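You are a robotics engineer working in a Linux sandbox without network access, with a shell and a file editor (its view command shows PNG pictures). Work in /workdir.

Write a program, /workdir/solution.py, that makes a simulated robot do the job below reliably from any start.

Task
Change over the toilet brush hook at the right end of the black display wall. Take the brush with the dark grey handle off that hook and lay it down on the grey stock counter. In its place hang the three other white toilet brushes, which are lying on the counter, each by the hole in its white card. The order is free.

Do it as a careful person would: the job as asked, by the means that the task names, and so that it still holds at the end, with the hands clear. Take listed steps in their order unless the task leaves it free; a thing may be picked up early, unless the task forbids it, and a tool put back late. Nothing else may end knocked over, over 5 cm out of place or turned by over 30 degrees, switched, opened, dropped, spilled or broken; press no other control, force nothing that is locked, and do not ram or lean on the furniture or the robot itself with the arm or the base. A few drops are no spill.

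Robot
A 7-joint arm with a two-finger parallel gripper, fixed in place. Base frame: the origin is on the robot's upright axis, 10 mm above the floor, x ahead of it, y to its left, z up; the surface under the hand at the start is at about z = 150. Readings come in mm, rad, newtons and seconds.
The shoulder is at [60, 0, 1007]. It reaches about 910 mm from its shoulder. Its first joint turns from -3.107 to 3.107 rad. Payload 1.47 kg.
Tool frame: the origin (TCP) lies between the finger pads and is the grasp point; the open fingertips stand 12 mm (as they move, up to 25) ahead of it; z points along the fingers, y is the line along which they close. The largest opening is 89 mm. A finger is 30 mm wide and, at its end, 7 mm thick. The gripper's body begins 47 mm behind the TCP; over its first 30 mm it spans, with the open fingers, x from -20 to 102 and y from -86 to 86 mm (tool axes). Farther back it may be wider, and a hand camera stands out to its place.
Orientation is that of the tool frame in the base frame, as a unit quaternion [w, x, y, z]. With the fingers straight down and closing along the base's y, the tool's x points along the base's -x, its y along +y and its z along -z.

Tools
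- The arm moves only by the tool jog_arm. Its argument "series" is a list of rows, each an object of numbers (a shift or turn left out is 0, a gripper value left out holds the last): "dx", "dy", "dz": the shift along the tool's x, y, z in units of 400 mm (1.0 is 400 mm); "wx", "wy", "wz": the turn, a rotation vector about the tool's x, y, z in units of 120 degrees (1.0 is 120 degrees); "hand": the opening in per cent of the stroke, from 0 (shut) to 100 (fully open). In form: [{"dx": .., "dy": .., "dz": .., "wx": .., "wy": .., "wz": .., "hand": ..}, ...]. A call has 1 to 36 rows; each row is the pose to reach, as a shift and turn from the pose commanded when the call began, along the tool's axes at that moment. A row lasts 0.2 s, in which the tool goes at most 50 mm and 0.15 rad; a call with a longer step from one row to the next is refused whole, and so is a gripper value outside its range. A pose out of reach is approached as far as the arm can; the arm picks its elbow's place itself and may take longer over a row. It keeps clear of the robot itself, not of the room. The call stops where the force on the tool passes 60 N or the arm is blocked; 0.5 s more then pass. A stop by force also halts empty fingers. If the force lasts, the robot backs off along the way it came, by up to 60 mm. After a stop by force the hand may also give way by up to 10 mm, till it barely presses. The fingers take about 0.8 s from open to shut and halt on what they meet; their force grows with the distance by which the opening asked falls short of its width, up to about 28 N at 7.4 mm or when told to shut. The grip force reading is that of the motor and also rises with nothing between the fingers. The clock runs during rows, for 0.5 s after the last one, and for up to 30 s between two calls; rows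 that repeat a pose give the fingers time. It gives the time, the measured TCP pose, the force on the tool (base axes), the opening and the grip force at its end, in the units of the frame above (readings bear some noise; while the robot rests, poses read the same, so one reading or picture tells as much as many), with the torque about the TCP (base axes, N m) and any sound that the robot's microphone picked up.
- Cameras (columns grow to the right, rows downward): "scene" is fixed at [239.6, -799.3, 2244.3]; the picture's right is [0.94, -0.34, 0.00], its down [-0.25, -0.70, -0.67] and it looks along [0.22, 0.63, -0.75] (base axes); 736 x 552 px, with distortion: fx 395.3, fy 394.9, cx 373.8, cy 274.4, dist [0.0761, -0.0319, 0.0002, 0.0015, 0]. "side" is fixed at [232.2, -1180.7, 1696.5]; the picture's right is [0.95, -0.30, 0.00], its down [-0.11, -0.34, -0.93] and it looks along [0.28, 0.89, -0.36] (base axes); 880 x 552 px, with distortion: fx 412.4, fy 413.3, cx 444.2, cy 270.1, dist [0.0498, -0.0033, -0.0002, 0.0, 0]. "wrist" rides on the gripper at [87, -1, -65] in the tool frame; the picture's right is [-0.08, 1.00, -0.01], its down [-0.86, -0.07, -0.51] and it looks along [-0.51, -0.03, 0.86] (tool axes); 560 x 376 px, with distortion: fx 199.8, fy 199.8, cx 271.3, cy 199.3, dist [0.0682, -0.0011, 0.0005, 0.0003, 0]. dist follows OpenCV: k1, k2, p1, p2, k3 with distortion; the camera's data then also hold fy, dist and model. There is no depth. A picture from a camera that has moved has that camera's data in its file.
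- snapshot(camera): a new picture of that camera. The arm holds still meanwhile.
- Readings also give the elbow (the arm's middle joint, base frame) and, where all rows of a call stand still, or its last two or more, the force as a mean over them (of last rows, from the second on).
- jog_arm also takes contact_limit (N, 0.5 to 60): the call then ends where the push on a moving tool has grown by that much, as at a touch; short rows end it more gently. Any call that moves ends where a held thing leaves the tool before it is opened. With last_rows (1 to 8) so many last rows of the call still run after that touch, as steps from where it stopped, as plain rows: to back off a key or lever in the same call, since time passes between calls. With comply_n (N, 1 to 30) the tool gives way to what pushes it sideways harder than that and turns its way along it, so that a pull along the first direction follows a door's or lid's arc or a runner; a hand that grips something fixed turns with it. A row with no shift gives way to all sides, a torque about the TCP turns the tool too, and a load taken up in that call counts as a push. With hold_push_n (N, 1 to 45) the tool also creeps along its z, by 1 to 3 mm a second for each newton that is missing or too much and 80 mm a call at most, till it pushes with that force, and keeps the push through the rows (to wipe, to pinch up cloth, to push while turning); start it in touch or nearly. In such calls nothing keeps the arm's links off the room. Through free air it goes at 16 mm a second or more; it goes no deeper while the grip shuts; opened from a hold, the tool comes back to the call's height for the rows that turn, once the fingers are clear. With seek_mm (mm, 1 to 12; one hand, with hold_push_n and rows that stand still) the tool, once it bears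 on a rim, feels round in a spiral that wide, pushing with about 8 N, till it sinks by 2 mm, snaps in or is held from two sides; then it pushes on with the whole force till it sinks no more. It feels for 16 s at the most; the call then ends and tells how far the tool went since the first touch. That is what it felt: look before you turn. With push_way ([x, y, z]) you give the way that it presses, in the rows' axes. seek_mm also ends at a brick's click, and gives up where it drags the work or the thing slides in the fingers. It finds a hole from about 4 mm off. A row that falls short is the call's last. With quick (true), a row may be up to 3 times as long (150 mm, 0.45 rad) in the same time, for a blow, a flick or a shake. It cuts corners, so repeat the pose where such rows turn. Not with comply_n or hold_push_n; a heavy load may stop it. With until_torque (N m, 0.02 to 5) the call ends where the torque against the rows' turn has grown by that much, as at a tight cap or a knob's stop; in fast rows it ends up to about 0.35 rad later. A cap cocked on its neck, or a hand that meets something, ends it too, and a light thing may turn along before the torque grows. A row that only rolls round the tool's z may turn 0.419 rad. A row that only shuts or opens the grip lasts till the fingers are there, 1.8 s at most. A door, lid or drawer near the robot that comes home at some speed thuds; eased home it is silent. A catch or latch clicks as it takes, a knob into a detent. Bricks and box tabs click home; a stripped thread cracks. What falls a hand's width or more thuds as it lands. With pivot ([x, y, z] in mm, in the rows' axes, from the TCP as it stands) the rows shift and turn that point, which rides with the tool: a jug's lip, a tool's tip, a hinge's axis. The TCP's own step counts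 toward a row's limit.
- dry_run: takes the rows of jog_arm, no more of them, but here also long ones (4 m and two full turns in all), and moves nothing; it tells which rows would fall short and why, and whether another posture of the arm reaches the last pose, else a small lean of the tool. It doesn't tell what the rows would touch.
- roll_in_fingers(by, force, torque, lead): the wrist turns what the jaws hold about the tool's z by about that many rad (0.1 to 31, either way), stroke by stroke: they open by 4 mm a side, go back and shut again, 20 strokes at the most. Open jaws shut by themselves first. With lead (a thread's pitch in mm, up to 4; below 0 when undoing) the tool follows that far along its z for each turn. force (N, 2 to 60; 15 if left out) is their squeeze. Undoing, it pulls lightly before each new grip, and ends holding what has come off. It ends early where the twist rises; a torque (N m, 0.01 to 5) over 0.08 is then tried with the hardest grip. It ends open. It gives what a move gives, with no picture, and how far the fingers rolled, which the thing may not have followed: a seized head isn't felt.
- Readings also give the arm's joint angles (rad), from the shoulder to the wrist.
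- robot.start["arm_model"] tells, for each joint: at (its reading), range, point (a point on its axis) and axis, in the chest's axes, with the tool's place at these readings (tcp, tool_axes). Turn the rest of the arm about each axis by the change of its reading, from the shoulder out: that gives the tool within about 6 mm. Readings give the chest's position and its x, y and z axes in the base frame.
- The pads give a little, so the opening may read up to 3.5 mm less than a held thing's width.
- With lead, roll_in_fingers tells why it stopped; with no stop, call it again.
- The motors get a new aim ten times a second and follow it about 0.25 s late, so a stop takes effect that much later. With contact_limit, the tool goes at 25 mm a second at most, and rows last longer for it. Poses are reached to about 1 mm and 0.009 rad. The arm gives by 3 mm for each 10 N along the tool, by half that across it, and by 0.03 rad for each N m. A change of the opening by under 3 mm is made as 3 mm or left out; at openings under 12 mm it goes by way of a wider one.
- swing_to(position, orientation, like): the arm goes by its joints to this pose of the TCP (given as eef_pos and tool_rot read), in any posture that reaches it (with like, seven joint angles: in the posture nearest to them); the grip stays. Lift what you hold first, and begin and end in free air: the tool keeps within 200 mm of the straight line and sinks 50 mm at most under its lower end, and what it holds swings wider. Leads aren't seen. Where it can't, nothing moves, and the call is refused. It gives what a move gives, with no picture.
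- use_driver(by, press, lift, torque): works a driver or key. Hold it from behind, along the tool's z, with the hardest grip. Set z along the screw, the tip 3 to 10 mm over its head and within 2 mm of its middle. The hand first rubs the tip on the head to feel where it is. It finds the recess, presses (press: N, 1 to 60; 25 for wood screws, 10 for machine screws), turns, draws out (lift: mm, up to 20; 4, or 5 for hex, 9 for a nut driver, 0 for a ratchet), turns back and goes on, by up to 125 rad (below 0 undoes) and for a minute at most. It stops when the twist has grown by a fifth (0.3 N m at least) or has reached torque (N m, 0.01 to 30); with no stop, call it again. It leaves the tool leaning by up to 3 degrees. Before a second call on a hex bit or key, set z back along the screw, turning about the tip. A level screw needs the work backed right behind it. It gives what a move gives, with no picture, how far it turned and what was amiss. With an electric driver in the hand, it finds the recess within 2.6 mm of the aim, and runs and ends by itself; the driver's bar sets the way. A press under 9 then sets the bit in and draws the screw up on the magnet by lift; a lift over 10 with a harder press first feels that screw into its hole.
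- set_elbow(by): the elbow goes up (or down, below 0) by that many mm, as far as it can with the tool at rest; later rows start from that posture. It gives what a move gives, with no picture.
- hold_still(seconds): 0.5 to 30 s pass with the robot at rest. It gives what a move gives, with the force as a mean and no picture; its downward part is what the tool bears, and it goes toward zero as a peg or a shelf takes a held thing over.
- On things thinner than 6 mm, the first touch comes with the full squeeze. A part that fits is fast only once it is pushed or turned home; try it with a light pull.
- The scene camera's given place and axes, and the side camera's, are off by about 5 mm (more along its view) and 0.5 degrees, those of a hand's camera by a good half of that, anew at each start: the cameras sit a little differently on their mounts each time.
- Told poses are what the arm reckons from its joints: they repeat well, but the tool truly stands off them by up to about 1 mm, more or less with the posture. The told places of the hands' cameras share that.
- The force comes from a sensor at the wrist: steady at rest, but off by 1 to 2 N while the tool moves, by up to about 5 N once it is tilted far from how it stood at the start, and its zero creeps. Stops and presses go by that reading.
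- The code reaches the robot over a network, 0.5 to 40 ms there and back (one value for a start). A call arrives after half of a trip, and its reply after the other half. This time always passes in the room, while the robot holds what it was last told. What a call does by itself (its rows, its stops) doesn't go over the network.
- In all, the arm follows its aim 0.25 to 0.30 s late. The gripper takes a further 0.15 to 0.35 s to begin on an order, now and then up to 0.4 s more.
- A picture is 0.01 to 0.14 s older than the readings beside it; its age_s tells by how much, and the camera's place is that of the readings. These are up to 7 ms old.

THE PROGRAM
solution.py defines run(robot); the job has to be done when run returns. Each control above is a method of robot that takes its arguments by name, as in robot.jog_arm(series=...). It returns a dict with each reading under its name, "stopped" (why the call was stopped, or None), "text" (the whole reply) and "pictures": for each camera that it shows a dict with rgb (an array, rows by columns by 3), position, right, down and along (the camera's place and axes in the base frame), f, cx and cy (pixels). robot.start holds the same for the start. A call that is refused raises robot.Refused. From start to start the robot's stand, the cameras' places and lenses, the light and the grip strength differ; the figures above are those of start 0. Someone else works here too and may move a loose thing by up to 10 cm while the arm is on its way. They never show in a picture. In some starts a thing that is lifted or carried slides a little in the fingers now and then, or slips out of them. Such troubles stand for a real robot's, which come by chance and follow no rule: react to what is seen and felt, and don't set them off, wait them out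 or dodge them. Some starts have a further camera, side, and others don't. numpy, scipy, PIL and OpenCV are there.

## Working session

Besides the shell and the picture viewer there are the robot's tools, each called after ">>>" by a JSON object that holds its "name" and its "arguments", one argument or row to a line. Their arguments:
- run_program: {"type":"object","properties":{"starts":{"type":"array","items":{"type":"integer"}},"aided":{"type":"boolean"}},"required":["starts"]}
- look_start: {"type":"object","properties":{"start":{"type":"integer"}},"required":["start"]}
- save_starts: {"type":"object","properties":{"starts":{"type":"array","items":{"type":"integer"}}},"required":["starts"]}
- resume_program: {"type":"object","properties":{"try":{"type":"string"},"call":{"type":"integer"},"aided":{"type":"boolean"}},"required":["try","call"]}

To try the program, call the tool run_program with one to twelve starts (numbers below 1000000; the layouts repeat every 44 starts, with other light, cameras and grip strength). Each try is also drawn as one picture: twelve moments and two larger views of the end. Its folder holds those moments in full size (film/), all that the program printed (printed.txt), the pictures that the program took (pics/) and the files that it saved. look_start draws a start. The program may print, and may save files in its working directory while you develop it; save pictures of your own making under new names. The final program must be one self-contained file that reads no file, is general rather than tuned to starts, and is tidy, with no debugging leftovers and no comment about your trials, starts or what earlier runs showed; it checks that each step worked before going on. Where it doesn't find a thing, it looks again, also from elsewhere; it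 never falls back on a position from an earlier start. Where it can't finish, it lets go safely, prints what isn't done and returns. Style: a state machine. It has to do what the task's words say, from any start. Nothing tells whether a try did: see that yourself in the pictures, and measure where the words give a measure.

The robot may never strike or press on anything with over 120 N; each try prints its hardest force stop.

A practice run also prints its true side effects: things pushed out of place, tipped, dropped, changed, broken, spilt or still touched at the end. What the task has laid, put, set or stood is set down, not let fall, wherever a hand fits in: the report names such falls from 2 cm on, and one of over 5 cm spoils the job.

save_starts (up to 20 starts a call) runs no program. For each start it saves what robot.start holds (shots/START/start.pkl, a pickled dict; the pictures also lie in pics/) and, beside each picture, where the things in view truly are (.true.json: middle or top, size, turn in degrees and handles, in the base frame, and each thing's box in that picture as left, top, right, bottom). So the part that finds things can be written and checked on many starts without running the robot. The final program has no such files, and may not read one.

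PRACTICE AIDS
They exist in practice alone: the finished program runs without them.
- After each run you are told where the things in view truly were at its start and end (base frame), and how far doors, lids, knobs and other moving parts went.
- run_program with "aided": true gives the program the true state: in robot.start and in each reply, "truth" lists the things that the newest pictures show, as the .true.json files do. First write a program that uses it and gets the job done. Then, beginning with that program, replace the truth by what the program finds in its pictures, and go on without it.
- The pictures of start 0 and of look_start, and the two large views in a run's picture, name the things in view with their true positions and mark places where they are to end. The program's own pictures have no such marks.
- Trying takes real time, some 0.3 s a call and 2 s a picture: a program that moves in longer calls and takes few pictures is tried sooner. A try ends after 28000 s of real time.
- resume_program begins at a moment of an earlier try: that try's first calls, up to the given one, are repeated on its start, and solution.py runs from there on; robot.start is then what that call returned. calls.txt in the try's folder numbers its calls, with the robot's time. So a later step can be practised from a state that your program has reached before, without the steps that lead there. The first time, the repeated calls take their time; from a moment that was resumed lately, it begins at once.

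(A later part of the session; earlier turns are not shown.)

```bash
cd /workdir && ls && wc -l parts/*.py && cat mk.sh && cat parts/a_geom.py parts/b_kin.py parts/c_arm.py
```

```text
__pycache__
base.py
cam.py
crop.py
dev.py
e1.py
e2.py
ed.py
ex1.py
ex10.py
ex11.py
ex12.py
ex13.py
ex14.py
ex15.py
ex16.py
ex17.py
ex18.py
ex19.py
ex2.py
ex20.py
ex3.py
ex4.py
ex5.py
ex6.py
ex7.py
ex8.py
ex9.py
exlib.py
exm.sh
exx.py
fake.py
fix28.pkl
fk.sh
hd.sh
lg.sh
mk.sh
mont.py
parts
parts_012
parts_013
parts_016
parts_023
parts_023b
parts_033
parts_039
pics
reach.py
rows.py
runs
shots
sm.sh
sol_012.py
solution.py
start0
stats.py
t1.py
t10.py
t11.py
t12.py
t13.py
t14.py
t15.py
t16.py
t17.py
t18.py
t19.py
t2.py
t20.py
t21.py
t22.py
t23.py
t24.py
t25.py
t26.py
t27.py
t28.py
t29.py
t3.py
t30.py
t31.py
t32.py
t4.py
t5.py
t6.py
t7.py
t8.py
t9.py
v
   72 parts/a_geom.py
  125 parts/b_kin.py
  150 parts/c_arm.py
  141 parts/d_view.py
   80 parts/e_fit.py
  179 parts/f_find.py
  708 parts/g_job.py
 1455 total
#!/bin/bash
cd /workdir
if [ "$1" = final ]; then cat parts/*.py | grep -v '#DBG' > solution.py; else cat parts/*.py > solution.py; fi
python3 -m py_compile solution.py && wc -l solution.py
import collections
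import enum
import itertools
import math

import cv2
import numpy as np
from scipy import ndimage, optimize
from scipy.spatial.transform import Rotation

# All lengths are in mm, all angles in radians unless wrapped in rad().
rad = math.radians
EX, EY, EZ = np.eye(3)


class Trouble(Exception):
    """A step did not work out."""


# ---------------------------------------------------------------- geometry

def turn(vector):
    return Rotation.from_rotvec(vector).as_matrix()


def turn_vector(matrix):
    return Rotation.from_matrix(matrix).as_rotvec()


def unit(vectors):
    return vectors / np.linalg.norm(vectors, axis=-1, keepdims=True)


class Pose:
    """A rigid frame: origin p, axes in the columns of R."""

    def __init__(self, p=(0, 0, 0), R=None):
        self.p = np.array(p, float)
        self.R = np.eye(3) if R is None else np.array(R, float)

    def __call__(self, points):
        return np.asarray(points, float) @ self.R.T + self.p

    def __mul__(self, other):
        return Pose(self(other.p), self.R @ other.R)

    def inverse(self):
        return Pose(-self.R.T @ self.p, self.R.T)

    def shifted(self, by):
        return Pose(self.p + by, self.R)

    def nudged(self, six):
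        return self * Pose(six[:3], turn(six[3:6]))

    @property
    def yaw(self):
        return math.atan2(self.R[1, 0], self.R[0, 0])


def level(p, yaw):
    return Pose(p, turn(yaw * EZ))


def pose_of(reply):
    w, x, y, z = reply["tool_rot"]
    return Pose(reply["eef_pos"], Rotation.from_quat([x, y, z, w]).as_matrix())


def facing(heading, tilt):
    """Tool axes with the camera towards a heading and the fingers tilted from straight down towards it."""
    return turn(heading * EZ) @ turn(-tilt * EY) @ np.diag([1.0, -1.0, -1.0])


# ---------------------------------------------------------------- the robot's body

def box_distance(points, low, high):
    gap = np.maximum(np.array(low) - points, points - np.array(high))
    return np.linalg.norm(np.maximum(gap, 0), axis=-1) + np.minimum(gap.max(axis=-1), 0)


def post_distance(points, x, y, radius, low, high):
    out = np.hypot(points[..., 0] - x, points[..., 1] - y) - radius
    over = np.maximum(low - points[..., 2], points[..., 2] - high)
    return np.hypot(np.maximum(out, 0), np.maximum(over, 0)) + np.minimum(np.maximum(out, over), 0)


class Body:
    """The arm's kinematics, and its clearance from the mast, the room and its load."""

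    # Spheres (x, y, z, radius) round the gripper and its camera, in the tool frame.
    HAND = np.array([[0, 0, -190, 50], [0, 0, -130, 50], [0, 45, -70, 42], [0, -45, -70, 42],
                     [85, 0, -80, 38], [0, 0, -8, 38]], float)
    # Upright cylinders (x, y, radius, low, high) from the chest: the mast and its head.
    MAST = ((-100, 170, 45, -400, 520), (-75, 150, 112, 498, 590))
    COLUMN = (60, 0, 70, -400, 0)
    MARGIN = 45         # the clearance that is wished for
    WRIST, WRIST_OFFSET = (0, 0, -247), 76      # the wrist lies that far beside this point of the tool

    def __init__(self, start):
        model = start["arm_model"]
        self.chest = np.array(start["chest position"], float)
        self.zero = np.array(model["at"])
        self.limits = np.array(model["range"])
        self.points = np.array(model["point"]) + self.chest
        self.axes = unit(np.array(model["axis"]))
        self.tool = Pose(np.array(model["tcp"]) + self.chest,
                         turn(turn_vector(np.array(model["tool_axes"]).T)))
        self.shoulder = self.points[0]
        self.walls = []     # boxes to keep off always: (frame, low corner, high corner)
        self.goods = []     # boxes that the hand works in, and keeps off while it roams
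        self.bumps = []     # postures in which the arm met something
        self.load = np.zeros((0, 4))    # spheres round what the hand holds, in the tool frame

    def forward(self, joints):
        """Tool places, tool axes, joint points and joint axes for rows of joint angles."""
        joints = np.atleast_2d(joints)
        R = np.tile(np.eye(3), (len(joints), 1, 1))
        shift = np.zeros((len(joints), 3))
        points, axes = [], []
        for point, axis, angle in zip(self.points, self.axes, (joints - self.zero).T):
            points.append(R @ point + shift)
            axes.append(R @ axis)
            R = R @ turn(angle[:, None] * axis)
            shift = points[-1] - R @ point
        return R @ self.tool.p + shift, R @ self.tool.R, np.stack(points, 1), np.stack(axes, 1)

    def solve(self, pose, seeds):
        """The postures that reach a pose, each keeping its seed's third joint."""
        joints = np.array(np.atleast_2d(seeds), float)
        for _ in range(40):
            place, R, points, axes = self.forward(joints)
            error = np.c_[(pose.p - place) / 300, turn_vector(pose.R @ R.transpose(0, 2, 1))]
            done = np.linalg.norm(error, axis=1) < 1e-3
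            if done.all():
                break
            J = np.concatenate([np.cross(axes, place[:, None] - points) / 300, axes], axis=2)
            J[:, 2] = 0
            step = (J @ np.linalg.solve(J.transpose(0, 2, 1) @ J + 1e-3 * np.eye(6), error[..., None]))[..., 0]
            step /= np.maximum(1, np.abs(step).max(axis=1, keepdims=True) / 0.4)
            joints += step
            joints[:, :6] = np.clip(joints[:, :6], self.limits[:6, 0], self.limits[:6, 1])
            joints[:, 6] = (joints[:, 6] + math.pi) % math.tau - math.pi
        return joints[done]

    def spheres(self, joints):
        """Centres and radii of spheres that cover the moving links, and the tool's poses."""
        place, R, points, axes = self.forward(joints)
        shoulder, upper, elbow, wrist, flange = (points[:, i] for i in (0, 2, 3, 4, 6))
        chain = [(shoulder, 95), ((shoulder + upper) / 2, 70), (upper, 70), (elbow, 88),
                 (wrist - 270 * axes[:, 4], 70), (wrist - 180 * axes[:, 4], 55),
                 (wrist - 90 * axes[:, 4], 65), (wrist, 75), (flange - 97 * axes[:, 6], 55)]
        hand = place[:, None] + self.HAND[:, :3] @ R.transpose(0, 2, 1)
        centres = np.concatenate([np.stack([c for c, _ in chain], 1), hand], axis=1)
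        return centres, np.r_[[r for _, r in chain], self.HAND[:, 3]], place, R

    def clearance(self, joints, roaming):
        """The least gap for each posture. Unless it is roaming, the hand may go among the goods."""
        centres, radii, place, R = self.spheres(joints)
        if roaming:
            centres = np.concatenate([centres, place[:, None] + self.load[:, :3] @ R.transpose(0, 2, 1)], axis=1)
            radii = np.r_[radii, self.load[:, 3]]
        apart = np.linalg.norm(centres[:, 11:, None] - centres[:, None, :6], axis=-1) - radii[:6]
        gaps = [apart.min(axis=2) - radii[11:], post_distance(centres[:, 7:] - self.chest, *self.COLUMN) - radii[7:]]
        gaps += [post_distance(centres - self.chest, *post) - radii for post in self.MAST]
        gaps += [100 * np.linalg.norm(np.atleast_2d(joints) - bump, axis=1, keepdims=True) for bump in self.bumps]
        leeway = 0 if roaming else np.r_[[40] * 9, [math.inf] * len(self.HAND)]
        for boxes, extra in ((self.walls, 0), (self.goods, leeway)):
            gaps += [box_distance(frame.inverse()(centres), low, high) - radii + extra for frame, low, high in boxes]
        return np.min([gap.min(axis=1) for gap in gaps], axis=0)

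    def stretch(self, pose, shifts):
        """The least distance from the shoulder to the wrist, for a pose moved by each of many shifts."""
        local = (pose(self.WRIST) + shifts - self.shoulder) @ pose.R
        return np.hypot(np.hypot(local[:, 0], local[:, 1]) - self.WRIST_OFFSET, local[:, 2])

    def strain(self, joints):
        """How awkward each posture is: near joint ends, stretched, folded up, leaning back or nearly singular."""
        margin = np.minimum(joints - self.limits[:, 0], self.limits[:, 1] - joints).min(axis=1)
        wrist = self.forward(joints)[2][:, 4] - self.shoulder
        excess = [(0.4 - margin) / 0.15, (np.linalg.norm(wrist, axis=1) - 615) / 14, (joints[:, 3] - 2.4) / 0.15,
                  (-1 - joints[:, 1]) / 0.1, (170 - np.linalg.norm(wrist[:, :2], axis=1)) / 50,
                  (0.5 - joints[:, 5]) / 0.2]
        return 0.3 * joints[:, 2] ** 2 + (np.maximum(excess, 0) ** 2).sum(axis=0)

    def posture(self, pose, roaming=False):
        """The best elbow-up posture for a pose and its cost; (None, inf) when out of reach."""
        wrist = pose(self.WRIST) - self.shoulder
        bearing = math.atan2(wrist[1], wrist[0])
        seeds = [[bearing - 0.8 * twist, 0.0, twist, 1.7, roll, 1.3, spin] for twist in np.linspace(-1.2, 1.2, 9)
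                 for roll, spin in ((0, -1.6), (0, 1.6), (-1.7, 1.5), (1.7, -1.5))]
        found = self.solve(pose, seeds)
        found = found[found[:, 5] > 0.15]
        if not len(found):
            return None, math.inf
        costs = self.strain(found) + (np.maximum(0, self.MARGIN - self.clearance(found, roaming)) / 15) ** 2
        return found[costs.argmin()], float(costs.min())


# ---------------------------------------------------------------- moving

class Arm:
    """Straight moves, planned swings and the gripper."""

    STROKE = 89.0
    STRIDE = 0.6        # the most that a joint turns in one swing
    STRAIN = 4.5        # the poorest posture that is accepted

    def __init__(self, robot):
        self.robot = robot
        self.body = Body(robot.start)
        self.reading = robot.start
        self.dice = np.random.default_rng(0)

    @property
    def pose(self):
        return pose_of(self.reading)

    @property
    def joints(self):
        return np.array(self.reading["joint angles"])

    @property
    def width(self):
        return self.reading["grip_width"]

    def follow(self, poses, origin=None, **options):
        """One row per pose. Rows count from origin, by default from where the tool is read."""
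        back = (origin or self.pose).inverse()
        rows = []
        for pose in poses:
            step = back * pose
            values = np.r_[step.p / 400, turn_vector(step.R) / rad(120)]
            rows.append(dict(zip(("dx", "dy", "dz", "wx", "wy", "wz"), values.tolist())))
        self.reading = self.robot.jog_arm(series=rows, **options)
        if (c := self.body.clearance(self.joints, False)[0]) < 5 or "blocked" in str(self.reading["stopped"]): print("  TIGHT jog", round(c), self.joints, self.reading["stopped"])  #DBG
        return not self.reading["stopped"]

    def line(self, goal, pace=25.0, **options):
        """Go straight to a pose at up to pace mm a row; tell whether it was reached."""
        start = self.pose
        shift, twist = goal.p - start.p, turn_vector(start.R.T @ goal.R)
        count = int(min(36, max(np.linalg.norm(shift) / pace, np.linalg.norm(twist) / 0.1) + 1))
        free = self.follow([Pose(start.p + share * shift, start.R @ turn(share * twist))
                            for share in np.arange(1, count + 1) / count], **options)
        if free and not self.at(goal): print("  SHORT", (goal.inverse() * self.pose).p, turn_vector((goal.inverse() * self.pose).R), self.joints)  #DBG
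        return free and self.at(goal)

    def at(self, goal):
        miss = goal.inverse() * self.pose
        return np.linalg.norm(miss.p) < 4 and np.linalg.norm(turn_vector(miss.R)) < 0.04

    def grip(self, width):
        self.reading = self.robot.jog_arm(series=[{"hand": min(100.0, 100 * width / self.STROKE)}, {}])
        return self.width

    def feel(self, seconds=0.5):
        """The force on the tool, at rest."""
        self.reading = self.robot.hold_still(seconds=seconds)
        return np.array(self.reading["force"])

    def easiest(self, choices, roaming=False):
        """Of choices (cost, tool poses, answer), the answer that costs least with its postures."""
        best, least = None, math.inf
        for cost, poses, answer in sorted(choices, key=lambda choice: choice[0]):
            if cost >= least:
                break
            strains = [self.body.posture(pose, roaming)[1] for pose in poses]
            if max(strains) < self.STRAIN and cost + sum(strains) < least:
                best, least = answer, cost + sum(strains)
        return best

    def within_reach(self, pose):
        """The pose, drawn towards the shoulder as far as the arm needs."""
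        way = unit((self.body.shoulder - pose.p) * (1, 1, 0))
        nearer = (pose.shifted(step * way) for step in range(0, 100, 5))
        return next((near for near in nearer if self.body.posture(near)[1] < self.STRAIN), pose)

    def travel(self, goal):
        """Swing to a pose along a joint path that keeps the arm and its load clear."""
        stride = self.STRIDE
        for bends in (0, 1, 2, 2, 1, 2, 3, 2, 2, 3):
            end, _ = self.body.posture(goal, roaming=True)
            if end is None:
                raise Trouble("a pose is out of reach")
            route = self._route(self.joints, end, bends)
            if route is None:
                continue
            try:
                if all(self._swing(*leg, stride) for leg in zip(route, route[1:])):
                    return
            except self.robot.Refused:
                print("REFUSED", self.joints, end)  #DBG
                stride *= 0.6
        raise Trouble("there is no free way to a pose")

    def _route(self, begin, end, bends):
        """A short, clear path of straight legs in joint space with so many bends, or None."""
        ends = self.body.clearance(np.array([begin, end]), True)

        def survey(routes, shares):
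            """For each route, the clearance that it lacks and its strain at these shares of the way."""
            wanted = np.minimum(Body.MARGIN, np.minimum(ends[0] + 120 * shares, ends[1] + 120 * (1 - shares)))
            blend = np.maximum(0, 1 - np.abs(shares[:, None] * (bends + 1) - np.arange(bends + 2)))
            paths, shape = (blend @ routes).reshape(-1, 7), (-1, len(shares))
            return (np.maximum(0, wanted - self.body.clearance(paths, True).reshape(shape)),
                    self.body.strain(paths).reshape(shape))

        best = np.linspace(begin, end, bends + 2)
        for spread in np.geomspace(0.9, 0.1, 28) if bends else ():
            routes = np.tile(best, (30, 1, 1))
            routes[1:, 1:-1] += spread * self.dice.normal(size=(29, bends, 7)) * (self.dice.random((29, 1, 7)) < 0.35)
            lack, strain = survey(routes, np.linspace(0, 1, 49))
            length = np.sqrt((bends + 1) * (np.diff(routes, axis=1) ** 2).sum(axis=(1, 2)))
            best = routes[np.argmin(lack.max(axis=1) / 10 + lack.mean(axis=1) / 2 + strain.mean(axis=1) + length)]
        lack = survey(best, np.linspace(0, 1, 241))[0].max()
        if bends: print("VIA", bends, "lack", round(lack), "off", np.abs(best - np.linspace(begin, end, bends + 2)).max().round(2), ends.round(), *([begin, end] if bends > 1 else []))  #DBG
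        return best if lack < 12 else None

    def _swing(self, begin, end, stride):
        """Go along a leg in strides so short that the posture carries over; tell whether it did.

        Strides that both bend the elbow and roll the forearm have to be the shortest.
        """
        way = np.abs(end - begin)
        strides = max(way.max(), np.linalg.norm(way[:4]), 3.3 * math.sqrt(way[3] * way[4])) / stride
        for joints in np.linspace(begin, end, int(strides) + 2)[1:]:
            before = self.joints
            stopped = self._stride(joints)
            if (e := np.abs(self.joints - joints).max()) > .3: print("  OFF", joints, self.joints - joints)  #DBG
            if (c := self.body.clearance(self.joints, False)[0]) < 10: print("  TIGHT", round(c), self.joints)  #DBG
            if stopped:
                if "left the tool" not in stopped:
                    self.body.bumps.append(self.joints)
                    self._stride(before)
                raise Trouble(f"a swing was stopped: {stopped}")
            if np.abs(self.joints - joints).max() > self.STRIDE:
                return False
        return True

    def _stride(self, joints):
        places, axes, _, _ = self.body.forward(joints)
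        x, y, z, w = Rotation.from_matrix(axes[0]).as_quat().tolist()
        f = open("strides.txt", "a"); f.write(" ".join(f"{v:.3f}" for v in np.r_[self.joints, joints]).join("\n ")); f.flush()  #DBG
        self.reading = self.robot.swing_to(position=places[0].tolist(), orientation=[w, x, y, z], like=joints.tolist())
        f.write(" ".join(f"{v:.3f}" for v in self.joints)); f.close()  #DBG
        return self.reading["stopped"]
```

```bash
cd /workdir && cat parts/d_view.py parts/e_fit.py
```

```text
# ---------------------------------------------------------------- pictures

class View:
    """One picture with its camera. fix corrects the told pose, in the camera's own axes."""

    def __init__(self, picture, fix=None, tool=None, opening=0.0):
        self.rgb = np.asarray(picture["rgb"]).astype(np.float32)
        self.grey = self.rgb.mean(axis=2)
        self.pale = self.rgb.min(axis=2)
        axes = np.array([picture["right"], picture["down"], picture["along"]], float).T
        self.told = Pose(picture["position"], turn(turn_vector(axes)))
        self.pose = self.told * (fix or Pose())
        self.focal = np.array([picture["f"], picture.get("fy", picture["f"])], float)
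        self.centre = np.array([picture["cx"], picture["cy"]], float)
        self.dist = np.array(picture.get("dist", np.zeros(5)), float)
        self.tool = tool
        self.open = np.pad(np.ones(np.array(self.grey.shape) - 4, np.float32), 2)
        if tool is not None:
            self._mask_gripper(opening / 2)

    def _mask_gripper(self, half):
        tip = fingertip_reach(2 * half) + 4
        parts = [[(x, y, z) for x in (-20, 31) for y in (-62, 62) for z in (-60, -45)]]
        for side in (-1, 1):
            pad = [(x, side * y, tip - 40) for x in (-19, 19) for y in (half - 3, half + 22)]
            parts.append(pad + [(x, side * y, tip) for x in (-19, 19) for y in (half - 3, half + 13)])
            parts.append(pad + [(x, side * y, -48) for x in (-22, 22) for y in (12, half + 55)])
        for corners in parts:
            outline = self.project(self.tool(corners)).clip(-3000, 3000).astype(np.int32)
            cv2.fillConvexPoly(self.open, cv2.convexHull(outline), 0)

    def project(self, points):
        local = (points - self.pose.p) @ self.pose.R
        depth = np.maximum(local[..., 2], 0.45 * np.hypot(local[..., 0], local[..., 1]) + 1e-6)
        x, y = local[..., 0] / depth, local[..., 1] / depth
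        k1, k2, p1, p2, k3 = self.dist
        r2 = x * x + y * y
        radial = 1 + r2 * (k1 + r2 * (k2 + r2 * k3))
        bent = np.stack([x * radial + 2 * p1 * x * y + p2 * (r2 + 2 * x * x),
                         y * radial + p1 * (r2 + 2 * y * y) + 2 * p2 * x * y], axis=-1)
        return bent * self.focal + self.centre

    def rays(self, pixels):
        K = np.array([[self.focal[0], 0, self.centre[0]], [0, self.focal[1], self.centre[1]], [0, 0, 1]])
        flat = cv2.undistortPoints(np.asarray(pixels, float).reshape(-1, 1, 2), K, self.dist)[:, 0]
        return unit(np.c_[flat, np.ones(len(flat))]) @ self.pose.R.T

    def read(self, image, points):
        """The image's values at a 2-D array of world points, and which of them are in sight."""
        pixels = self.project(points)
        return sample(image, pixels), sample(self.open, pixels) > 0.99


def fingertip_reach(opening):
    """How far the fingertips stand ahead of the TCP."""
    return 25 - 13 * (opening / 89) ** 2.5


def sample(image, pixels):
    pixels = pixels.astype(np.float32)
    return cv2.remap(image, pixels[..., 0], pixels[..., 1], cv2.INTER_LINEAR, borderMode=cv2.BORDER_REPLICATE)


def blur(image, sigma):
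    return cv2.GaussianBlur(image, (0, 0), sigma)


def peak_shift(left, middle, right):
    """The offset of a parabola's top from the middle one of three samples."""
    return np.clip(0.5 * (right - left) / np.maximum(2 * middle - left - right, 1e-9), -0.5, 0.5)


def floor_plan(centre, half, cell):
    """A level square of points round centre: rows run along y, columns along x."""
    steps = np.arange(-half, half + cell, cell)
    return centre + steps[None, :, None] * EX + steps[:, None, None] * EY


def grain(view, plan):
    """The fine texture that a view shows on a plane, with plain edges held down."""
    grey, seen = view.read(view.grey, plan)
    fine = blur(grey, 0.8) - blur(grey, 3)
    return fine / np.sqrt(blur(fine * fine, 3) + 0.3) * seen, seen


def calibrate(views, centre):
    """The hand camera's correction and the counter's height, from its grain in several views."""
    unknown = np.zeros(7 + 6 * len(views))
    spread = np.r_[[3] * 3, [0.006] * 3, 20, np.tile([0.35] * 3 + [0.0008] * 3, len(views))]

    def on_counter(values, index, rays):
        values = values * spread
        pose = views[index].told.nudged(values[7 + 6 * index:]).nudged(values)
        rays = rays @ pose.R.T
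        return pose.p[:2] + rays[:, :2] * ((centre[2] + values[6] - pose.p[2]) / rays[:, 2:])

    def misfit(values):
        return np.concatenate([(on_counter(values, i, a) - on_counter(values, j, b)).ravel()
                               for i, j, a, b in pairs])

    for search in (24, 5):
        plan = floor_plan(centre + unknown[6] * spread[6] * EZ, 400, 1.25)
        pairs = match_grain(views, plan, search)
        if sum(len(pair[2]) for pair in pairs) < 40:
            raise Trouble("the counter's top is not seen well enough")
        for scale in (8, 3, 1, 0.6):
            weights = 1 / np.hypot(scale, misfit(unknown)) / 1.5
            unknown = optimize.least_squares(lambda v: np.r_[misfit(v) * weights, v], unknown, max_nfev=5).x
        fix = Pose().nudged(unknown * spread)
        for view in views:
            view.pose = view.told * fix
    print("calib", (unknown * spread)[:3].round(2), np.degrees((unknown * spread)[3:6]).round(2), "h", round(centre[2] + unknown[6] * spread[6], 2), "n", [len(p[2]) for p in pairs], "res", np.median(np.abs(misfit(unknown))).round(2), "arm", np.abs(unknown[7:]).max().round(1))  #DBG
    return fix, centre[2] + unknown[6] * spread[6]


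def match_grain(views, plan, search, half=16):
    """For each pair of views, the rays (camera axes) to patches of a plane that both show."""
    grains = [grain(view, plan) for view in views]
    whole = [ndimage.minimum_filter(seen, 2 * half + 9) for _, seen in grains]
    cell = plan[0, 1, 0] - plan[0, 0, 0]
    spots = range(half + search, len(plan) - half - search, 24)
    pairs = []
    for i, j in zip(*np.triu_indices(len(views), 1)):
        first, second = [], []
        for row, col in ((r, c) for r in spots for c in spots if whole[i][r, c] and whole[j][r, c]):
            wide = half + search
            score = cv2.matchTemplate(grains[j][0][row - wide:row + wide, col - wide:col + wide],
                                      grains[i][0][row - half:row + half, col - half:col + half],
                                      cv2.TM_CCOEFF_NORMED)
            r, c = np.unravel_index(score.argmax(), score.shape)
            if score[r, c] > 0.45 and 0 < min(r, c) and max(r, c) < 2 * search \
                    and (score > 0.7 * score[r, c]).sum() < 14:
                shift = (c - search + peak_shift(*score[r, c - 1:c + 2]),
                         r - search + peak_shift(*score[r - 1:r + 2, c]), 0)
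                first.append(plan[row, col])
                second.append(plan[row, col] + cell * np.array(shift))
        if first:
            pairs.append((i, j, views[i].pose.inverse()(first), views[j].pose.inverse()(second)))
    return pairs


# ---------------------------------------------------------------- fitting outlines to pictures

def edge(begin, end, spacing=3.0, radii=(0, 0), flat=0.0):
    """Rows (point, tangent, radius, flattening in z) along an edge that has the thing on its left as seen."""
    begin, end = np.array(begin, float), np.array(end, float)
    count = int(np.linalg.norm(end - begin) / spacing) + 2
    return np.c_[np.linspace(begin, end, count), np.tile(unit(end - begin), (count, 1)),
                 np.linspace(*radii, count), np.full(count, flat)]


def rod(begin, end, radii, spacing=3.0, flat=0.0):
    """Both sides of a round or oval rod."""
    return np.r_[edge(begin, end, spacing, radii, flat), edge(end, begin, spacing, radii[::-1], flat)]


def silhouette(outline, eye):
    """Where an outline's edges lie when seen from eye, and their outward directions."""
    points, tangents, radii, flat = np.split(outline, (3, 6, 7), axis=1)
    sight = eye - points
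    sight -= tangents * (sight * tangents).sum(axis=1, keepdims=True)
    outward = np.cross(tangents, unit(sight))
    radii = radii * (1 - flat * outward[:, 2:] ** 2)
    share = np.minimum(radii / np.linalg.norm(sight, axis=1, keepdims=True), 0.9)
    return points + radii * (share * unit(sight) + np.sqrt(1 - share ** 2) * outward), outward


def find_edges(view, image, outline, pose, search):
    """Look across each edge, up to search mm, for the place where the image drops outwards."""
    points, outward = silhouette(outline, pose.inverse()(view.pose.p))
    pixels = view.project(pose(points))
    along = unit(view.project(pose(points + 0.5 * outline[:, 3:6])) - pixels)
    across = view.project(pose(points + outward)) - pixels
    across -= along * (across * along).sum(axis=1, keepdims=True)
    reach = np.maximum(2.0, search * np.linalg.norm(across, axis=1))
    across = unit(across)
    steps = np.arange(-2 * int(min(reach.max(), 40)) - 4, 2 * int(min(reach.max(), 40)) + 5) / 2
    profile = np.mean([sample(image, (pixels + side * along)[:, None] + steps[:, None] * across[:, None])
                       for side in (-1.5, -0.5, 0.5, 1.5)], axis=0)
    drop = -ndimage.gaussian_filter1d(profile, 1.6, axis=1, order=1, mode="nearest")
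    crests = np.maximum(drop, 0) * (drop == ndimage.maximum_filter1d(drop, 3, axis=1))
    crests = (crests * np.maximum(0, 1 - (steps / (1.3 * reach[:, None])) ** 2))[:, 1:-1]
    best = crests.argmax(axis=1) + 1
    before, top, after = (drop[np.arange(len(best)), best + k] for k in (-1, 0, 1))
    offset = steps[best] + peak_shift(before, top, after) / 2
    seen = sample(view.open, pixels[None])[0] > 0.99
    weight = seen * crests.any(axis=1) * np.clip((top - 1) / 2, 0, 1)
    return points, pixels + offset[:, None] * across, across, weight, seen


def fit_outline(sights, pose, spread, searches, tolerance):
    """Move a pose till its outlines lie on the edges of the sights (view, image, outline).

    spread tells how far the pose may be off. Returns the pose and, for each sight, one value
    per outline row: 1 within tolerance (pixels) of an edge, 0 off it, NaN out of sight.
    """
    change, spread = np.zeros(6), np.array(spread)

    def misfit(values):
        moved = pose.nudged(values * spread)
        return np.concatenate([((view.project(moved(points)) - found) * across).sum(axis=1)
                               for (view, _, _), (points, found, across, _, _) in zip(sights, edges)])

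    for search in searches:
        edges = [find_edges(*sight, pose.nudged(change * spread), search) for sight in sights]
        strength = np.concatenate([found[3] for found in edges])
        for scale in np.geomspace(max(tolerance, search), max(tolerance / 2, search / 6), 5):
            errors = misfit(change)
            J = np.array([(misfit(change + 0.01 * step) - errors) / 0.01 for step in np.eye(6)])
            weighted = J * strength / (1 + (errors / scale) ** 2) ** 2
            change -= np.linalg.solve(weighted @ J.T + np.eye(6), weighted @ errors + change)
    hits = np.where(np.concatenate([found[4] for found in edges]),
                    (np.abs(misfit(change)) < tolerance) & (strength > 0.2), np.nan)
    return pose.nudged(change * spread), np.split(hits, np.cumsum([len(s[2]) for s in sights])[:-1])


def support(hits):
    """The share of the edge rows in sight that lie on an edge; a few rows alone count for little."""
    return float(np.nansum(hits) / (np.isfinite(hits).sum() + 2))
```

```bash
cd /workdir && cat parts/f_find.py
```

```text
# ---------------------------------------------------------------- the things, and finding them

WIRE_RADIUS = 2.3
TIP = np.array([-18.5, 0, 9.3])     # from the hook's bend; its x runs to the wall, its z up
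CARD_LENGTH, CARD_WIDTH, CARD_OFFSET = 166.2, 79.7, 11.3
SHAFT_HEIGHT = 11.5


class Brush:
    """A kind of brush. Its frame lies at the top of the bare white shaft, x towards the hole."""

    def __init__(self, hole, balance, height, parts, discs, face=0):
        self.face = face            # 1 with a wide card on the +z side of the handle, -1 on the other
        self.hole = np.array([hole, 0, 3 * face])   # between the handle's eye and the card's wider hole
        self.balance = balance      # x of the centre of mass
        self.height = height        # of the shaft's axis when it lies flat
        self.parts = parts          # outlines, the shaft's first; each has to fit where it is in sight
        self.discs = np.array(discs, float)     # (x, y, radius) of discs that cover it

    def parts_in_sight(self, views, pose):
        return [part for part in self.parts
                if sum(view.read(view.grey, pose([part[:, :3]]))[1].sum() for view in views) >= 12]

    def fit(self, views, guesses, spread, shaft_only=False):
        """The pose near one of the guesses that suits the views best, and how well they bear it out (0 to 1)."""
        parts = self.parts[:1] if shaft_only else self.parts_in_sight(views, guesses[0])
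        if not parts:
            return guesses[0], 0.0
        if len(parts) == 1:
            spread = np.multiply(spread, (0, 1, 1, 0, 1, 1))
        middle = Pose(self.balance * EX)
        outline = np.concatenate(parts)
        outline[:, 0] -= self.balance
        sights = [(view, view.pale, outline) for view in views]
        starts = [(guesses[0], (3, 1.5, 1))] + [(guess, (12, 6, 3, 1.5, 1)) for guess in guesses]
        best, most = None, [-1]
        for guess, searches in starts:
            pose, hits = fit_outline(sights, guess * middle, spread, searches, 1.2)
            hits = np.split(np.array(hits), np.cumsum([len(part) for part in parts])[:-1], axis=1)
            shares = [support(part) for part in hits]
            if sum(shares) > sum(most) + 0.05:
                best, most = pose * middle.inverse(), shares
            if min(most) > 0.85:
                break
        self.shares = [round(s, 2) for s in most]  #DBG
        return best, (min(most) + sum(most) / len(most)) / 2


def carded_brush(face):
    w, z = CARD_WIDTH / 2, face * CARD_OFFSET
    shaft = rod((-18, 0, 0), (-190, 0, 0), (10.3, 8.7), 4)
    rim = np.r_[edge((7, -w, z), (CARD_LENGTH - 7, -w, z)), edge((CARD_LENGTH - 7, w, z), (7, w, z)),
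                edge((CARD_LENGTH, 7 - w, z), (CARD_LENGTH, w - 7, z))]
    corner = [((8, w), (5, w)), ((1.9, w - 0.7), (0.7, w - 1.9)), ((0, w - 4.5), (0, 25))]
    corners = np.concatenate([np.r_[edge((x0, y0, z), (x1, y1, z), 1), edge((x1, -y1, z), (x0, -y0, z), 1)]
                              for (x0, y0), (x1, y1) in corner])
    discs = [(x, 0, 46) for x in (20, 62, 104, 146)] + [(x, 0, 24) for x in range(-200, -20, 32)]
    discs += [(-240, 0, 36), (-275, 22 * face, 36)]
    return Brush(145.2, -110, SHAFT_HEIGHT, [shaft, rim, corners], discs, face)


CARD_UP, CARD_DOWN = carded_brush(1), carded_brush(-1)
OLD_BRUSH = Brush(132.5, -95, 18,
                  [rod((-4, 0, 0), (-180, 0, 0), (11.1, 9.3), 4, 0.18), edge((0, -5, 8.5), (0, 5, 8.5), 0.7)],
                  [(x, 3, 24) for x in range(-230, 180, 30)] + [(-250, -25, 44), (-285, -25, 44)])


def strip_means(image, cell):
    """A function that gives the image's mean over a strip placed relative to each cell."""
    def strip(x0, x1, y, width):
        mean = cv2.blur(image, (int((x1 - x0) / cell) | 1, int(width / cell) | 1))
        return np.roll(mean, (-round(y / cell), -round((x0 + x1) / 2 / cell)), axis=(0, 1))
    return strip


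def peaks_of(score, size, least, count=8):
    peaks = np.argwhere((score == ndimage.maximum_filter(score, size)) & (score > least))
    return sorted(map(tuple, peaks), key=lambda peak: -score[peak])[:count]


def spot_lying(view, centre, half):
    """Rough poses of lying brushes: a pale shaft with a wide card at one end, bristles at the other."""
    cell = 4.0
    plan = floor_plan(centre + SHAFT_HEIGHT * EZ, half, cell)
    pale, seen = view.read(blur(view.pale, 0.6), plan)
    pale = np.log(np.where(seen, pale, np.median(pale[seen]) if seen.any() else 0) + 20).astype(np.float32)
    size, middle = pale.shape, (len(pale) - 1) / 2
    best, heading = np.zeros(size, np.float32), np.zeros(size)
    for degrees in range(0, 360, 3):
        spin = cv2.getRotationMatrix2D((middle, middle), degrees, 1)
        strip = strip_means(cv2.warpAffine(pale, spin, size, borderMode=cv2.BORDER_REPLICATE), cell)
        white, ground = [], []
        for x in (-185, -125, -65):
            white.append(strip(x, x + 50, 0, 8))
            ground.append(np.maximum(strip(x, x + 50, 22, 8), strip(x, x + 50, -22, 8)))
        for y in (-26, 26):
            white += [strip(8, 32, y, 12), strip(50, 150, y, 12)]
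            ground += [strip(-32, -8, y, 12), strip(-130, -40, y, 12)]
        white, ground = np.array(white), np.array(ground)
        bristles = ground.mean(axis=0) - strip(-265, -215, 0, 52)
        card_end = white.mean(axis=0) - strip(180, 200, 0, 60) + 0.2
        contrast = np.log(np.clip([*(white - ground), bristles, card_end], 1e-4, 0.4)).mean(axis=0)
        score = np.exp(contrast - 2.5 * white.std(axis=0) - 2 * ground.std(axis=0))
        score = cv2.warpAffine(score, spin, size, flags=cv2.WARP_INVERSE_MAP | cv2.INTER_LINEAR)
        heading[score > best] = rad(degrees)
        best = np.maximum(best, score)
    return [(level(plan[peak], heading[peak]), float(best[peak])) for peak in peaks_of(best, 19, 0.08)]


def spot_hanging(views, frame, low, high):
    """Places in a box where an upright white shaft ends under a dark handle, as all views agree."""
    cell = 4.0
    xs, ys, zs = (np.arange(a, b, step) for a, b, step in zip(low, high, (2 * cell, cell, cell)))
    wall = ys[:, None, None] * EY + zs[None, :, None] * EZ
    images = [np.log(view.pale + 20) for view in views]
    score = np.ones((len(xs), len(ys), len(zs)), np.float32)
    for layer, x in zip(score, xs):
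        for view, image in zip(views, images):
            pale, seen = view.read(image, frame(wall + x * EX))
            strip = strip_means(pale, cell)
            contrasts = [strip(z, z + 40, 0, 4) - np.maximum(strip(z, z + 40, 28, 8), strip(z, z + 40, -28, 8))
                         for z in (-44, -84)]
            contrasts += [strip(-24, -4, 0, 4) - strip(4, z, 0, 4) for z in (24, 80)]
            layer *= seen * np.maximum(0, np.min(contrasts, axis=0))
    score **= 1 / len(views)
    return [(frame((xs[i], ys[j], zs[k])), float(score[i, j, k])) for i, j, k in peaks_of(score, 15, 0.25)]


def fit_hook(views, guess, shifts, spread):
    """The pose of the hook's bend from its grey wire before coloured goods, and the tip's support."""
    radii = (WIRE_RADIUS, WIRE_RADIUS)
    tip, bar = rod(0.1 * TIP, 0.95 * TIP, radii, 1), rod((3, 0, 0), (90, 0, 0), radii, 2)
    sights = [(view, view.pale - 1.5 * view.rgb.max(axis=2), np.r_[tip, bar]) for view in views]
    fits = [fit_outline(sights, guess * Pose(shift * EX), spread, (8, 4, 2, 2), 2.5) for shift in shifts]
    return max(((pose, support(np.array(hits)[:, :len(tip)])) for pose, hits in fits), key=lambda fit: fit[1])


def room_heading(views):
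    """The direction of the room's level edges, to within a quarter turn."""
    trials = np.radians(np.arange(0, 90, 0.05))
    votes = np.zeros(len(trials))
    for view in views:
        lines = cv2.createLineSegmentDetector().detect(np.uint8(16 * np.sqrt(view.grey.clip(0, 254))))[0][:, 0]
        lengths = np.linalg.norm(lines[:, :2] - lines[:, 2:], axis=1)
        normals = unit(np.cross(view.rays(lines[:, :2]), view.rays(lines[:, 2:])))
        useful = (lengths > 20) & (np.abs(normals[:, 2]) > 0.1) & (np.abs(normals[:, 2]) < 0.95)
        useful &= sample(view.open, (lines[None, :, :2] + lines[None, :, 2:]) / 2)[0] > 0.5
        headings = np.arctan2(normals[useful, 1], normals[useful, 0])
        votes += np.exp((np.cos(4 * (headings - trials[:, None])) - 1) / (4 * rad(1)) ** 2) @ lengths[useful]
    return float(trials[votes.argmax()])


def bare_counter(views, plan):
    """Where the counter's top is bare, and where its grain, alike in several views, proves that."""
    fines, sights = zip(*(grain(view, plan) for view in views))
    tones = [blur(np.log(view.read(view.rgb, plan)[0] + 10), 1.8) for view in views]
    evens = [seen & (ndimage.maximum_filter(np.hypot(*np.gradient(tone.min(axis=2))), 5) < 0.035)
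             for tone, seen in zip(tones, sights)]
    pairs = list(itertools.combinations([fine * even for fine, even in zip(fines, evens)], 2))
    alike = blur(sum(a * b for a, b in pairs), 5) / (blur(sum(np.abs(a * b) for a, b in pairs), 5) + 0.1)
    grained = ndimage.binary_opening((sum(evens) > 1) & (alike > 0.45), iterations=10)
    if not grained.any():
        raise Trouble("the counter's top is not seen")
    votes = sum(even & (np.abs(tone - np.median(tone[grained & even], axis=0)).max(axis=2) < 0.25)
                for tone, even in zip(tones, evens) if (grained & even).any())
    bare = (votes > 0) & (grained | (2 * votes >= sum(sights)))
    holes, _ = ndimage.label(~bare)
    return bare | (np.bincount(holes.ravel())[holes] < 150), grained


def counter_top(views, plan):
    """The cells of a plan that lie safely within the counter's edges."""
    grained = bare_counter(views, plan)[1]
    rows, cols = (np.flatnonzero(count > 0.12 * count.max()) for count in (grained.sum(axis=1), grained.sum(axis=0)))
    top = np.zeros_like(grained)
    top[1:rows.max(), cols.min() + 5:max(0, cols.max() - 25)] = True
    return top
```

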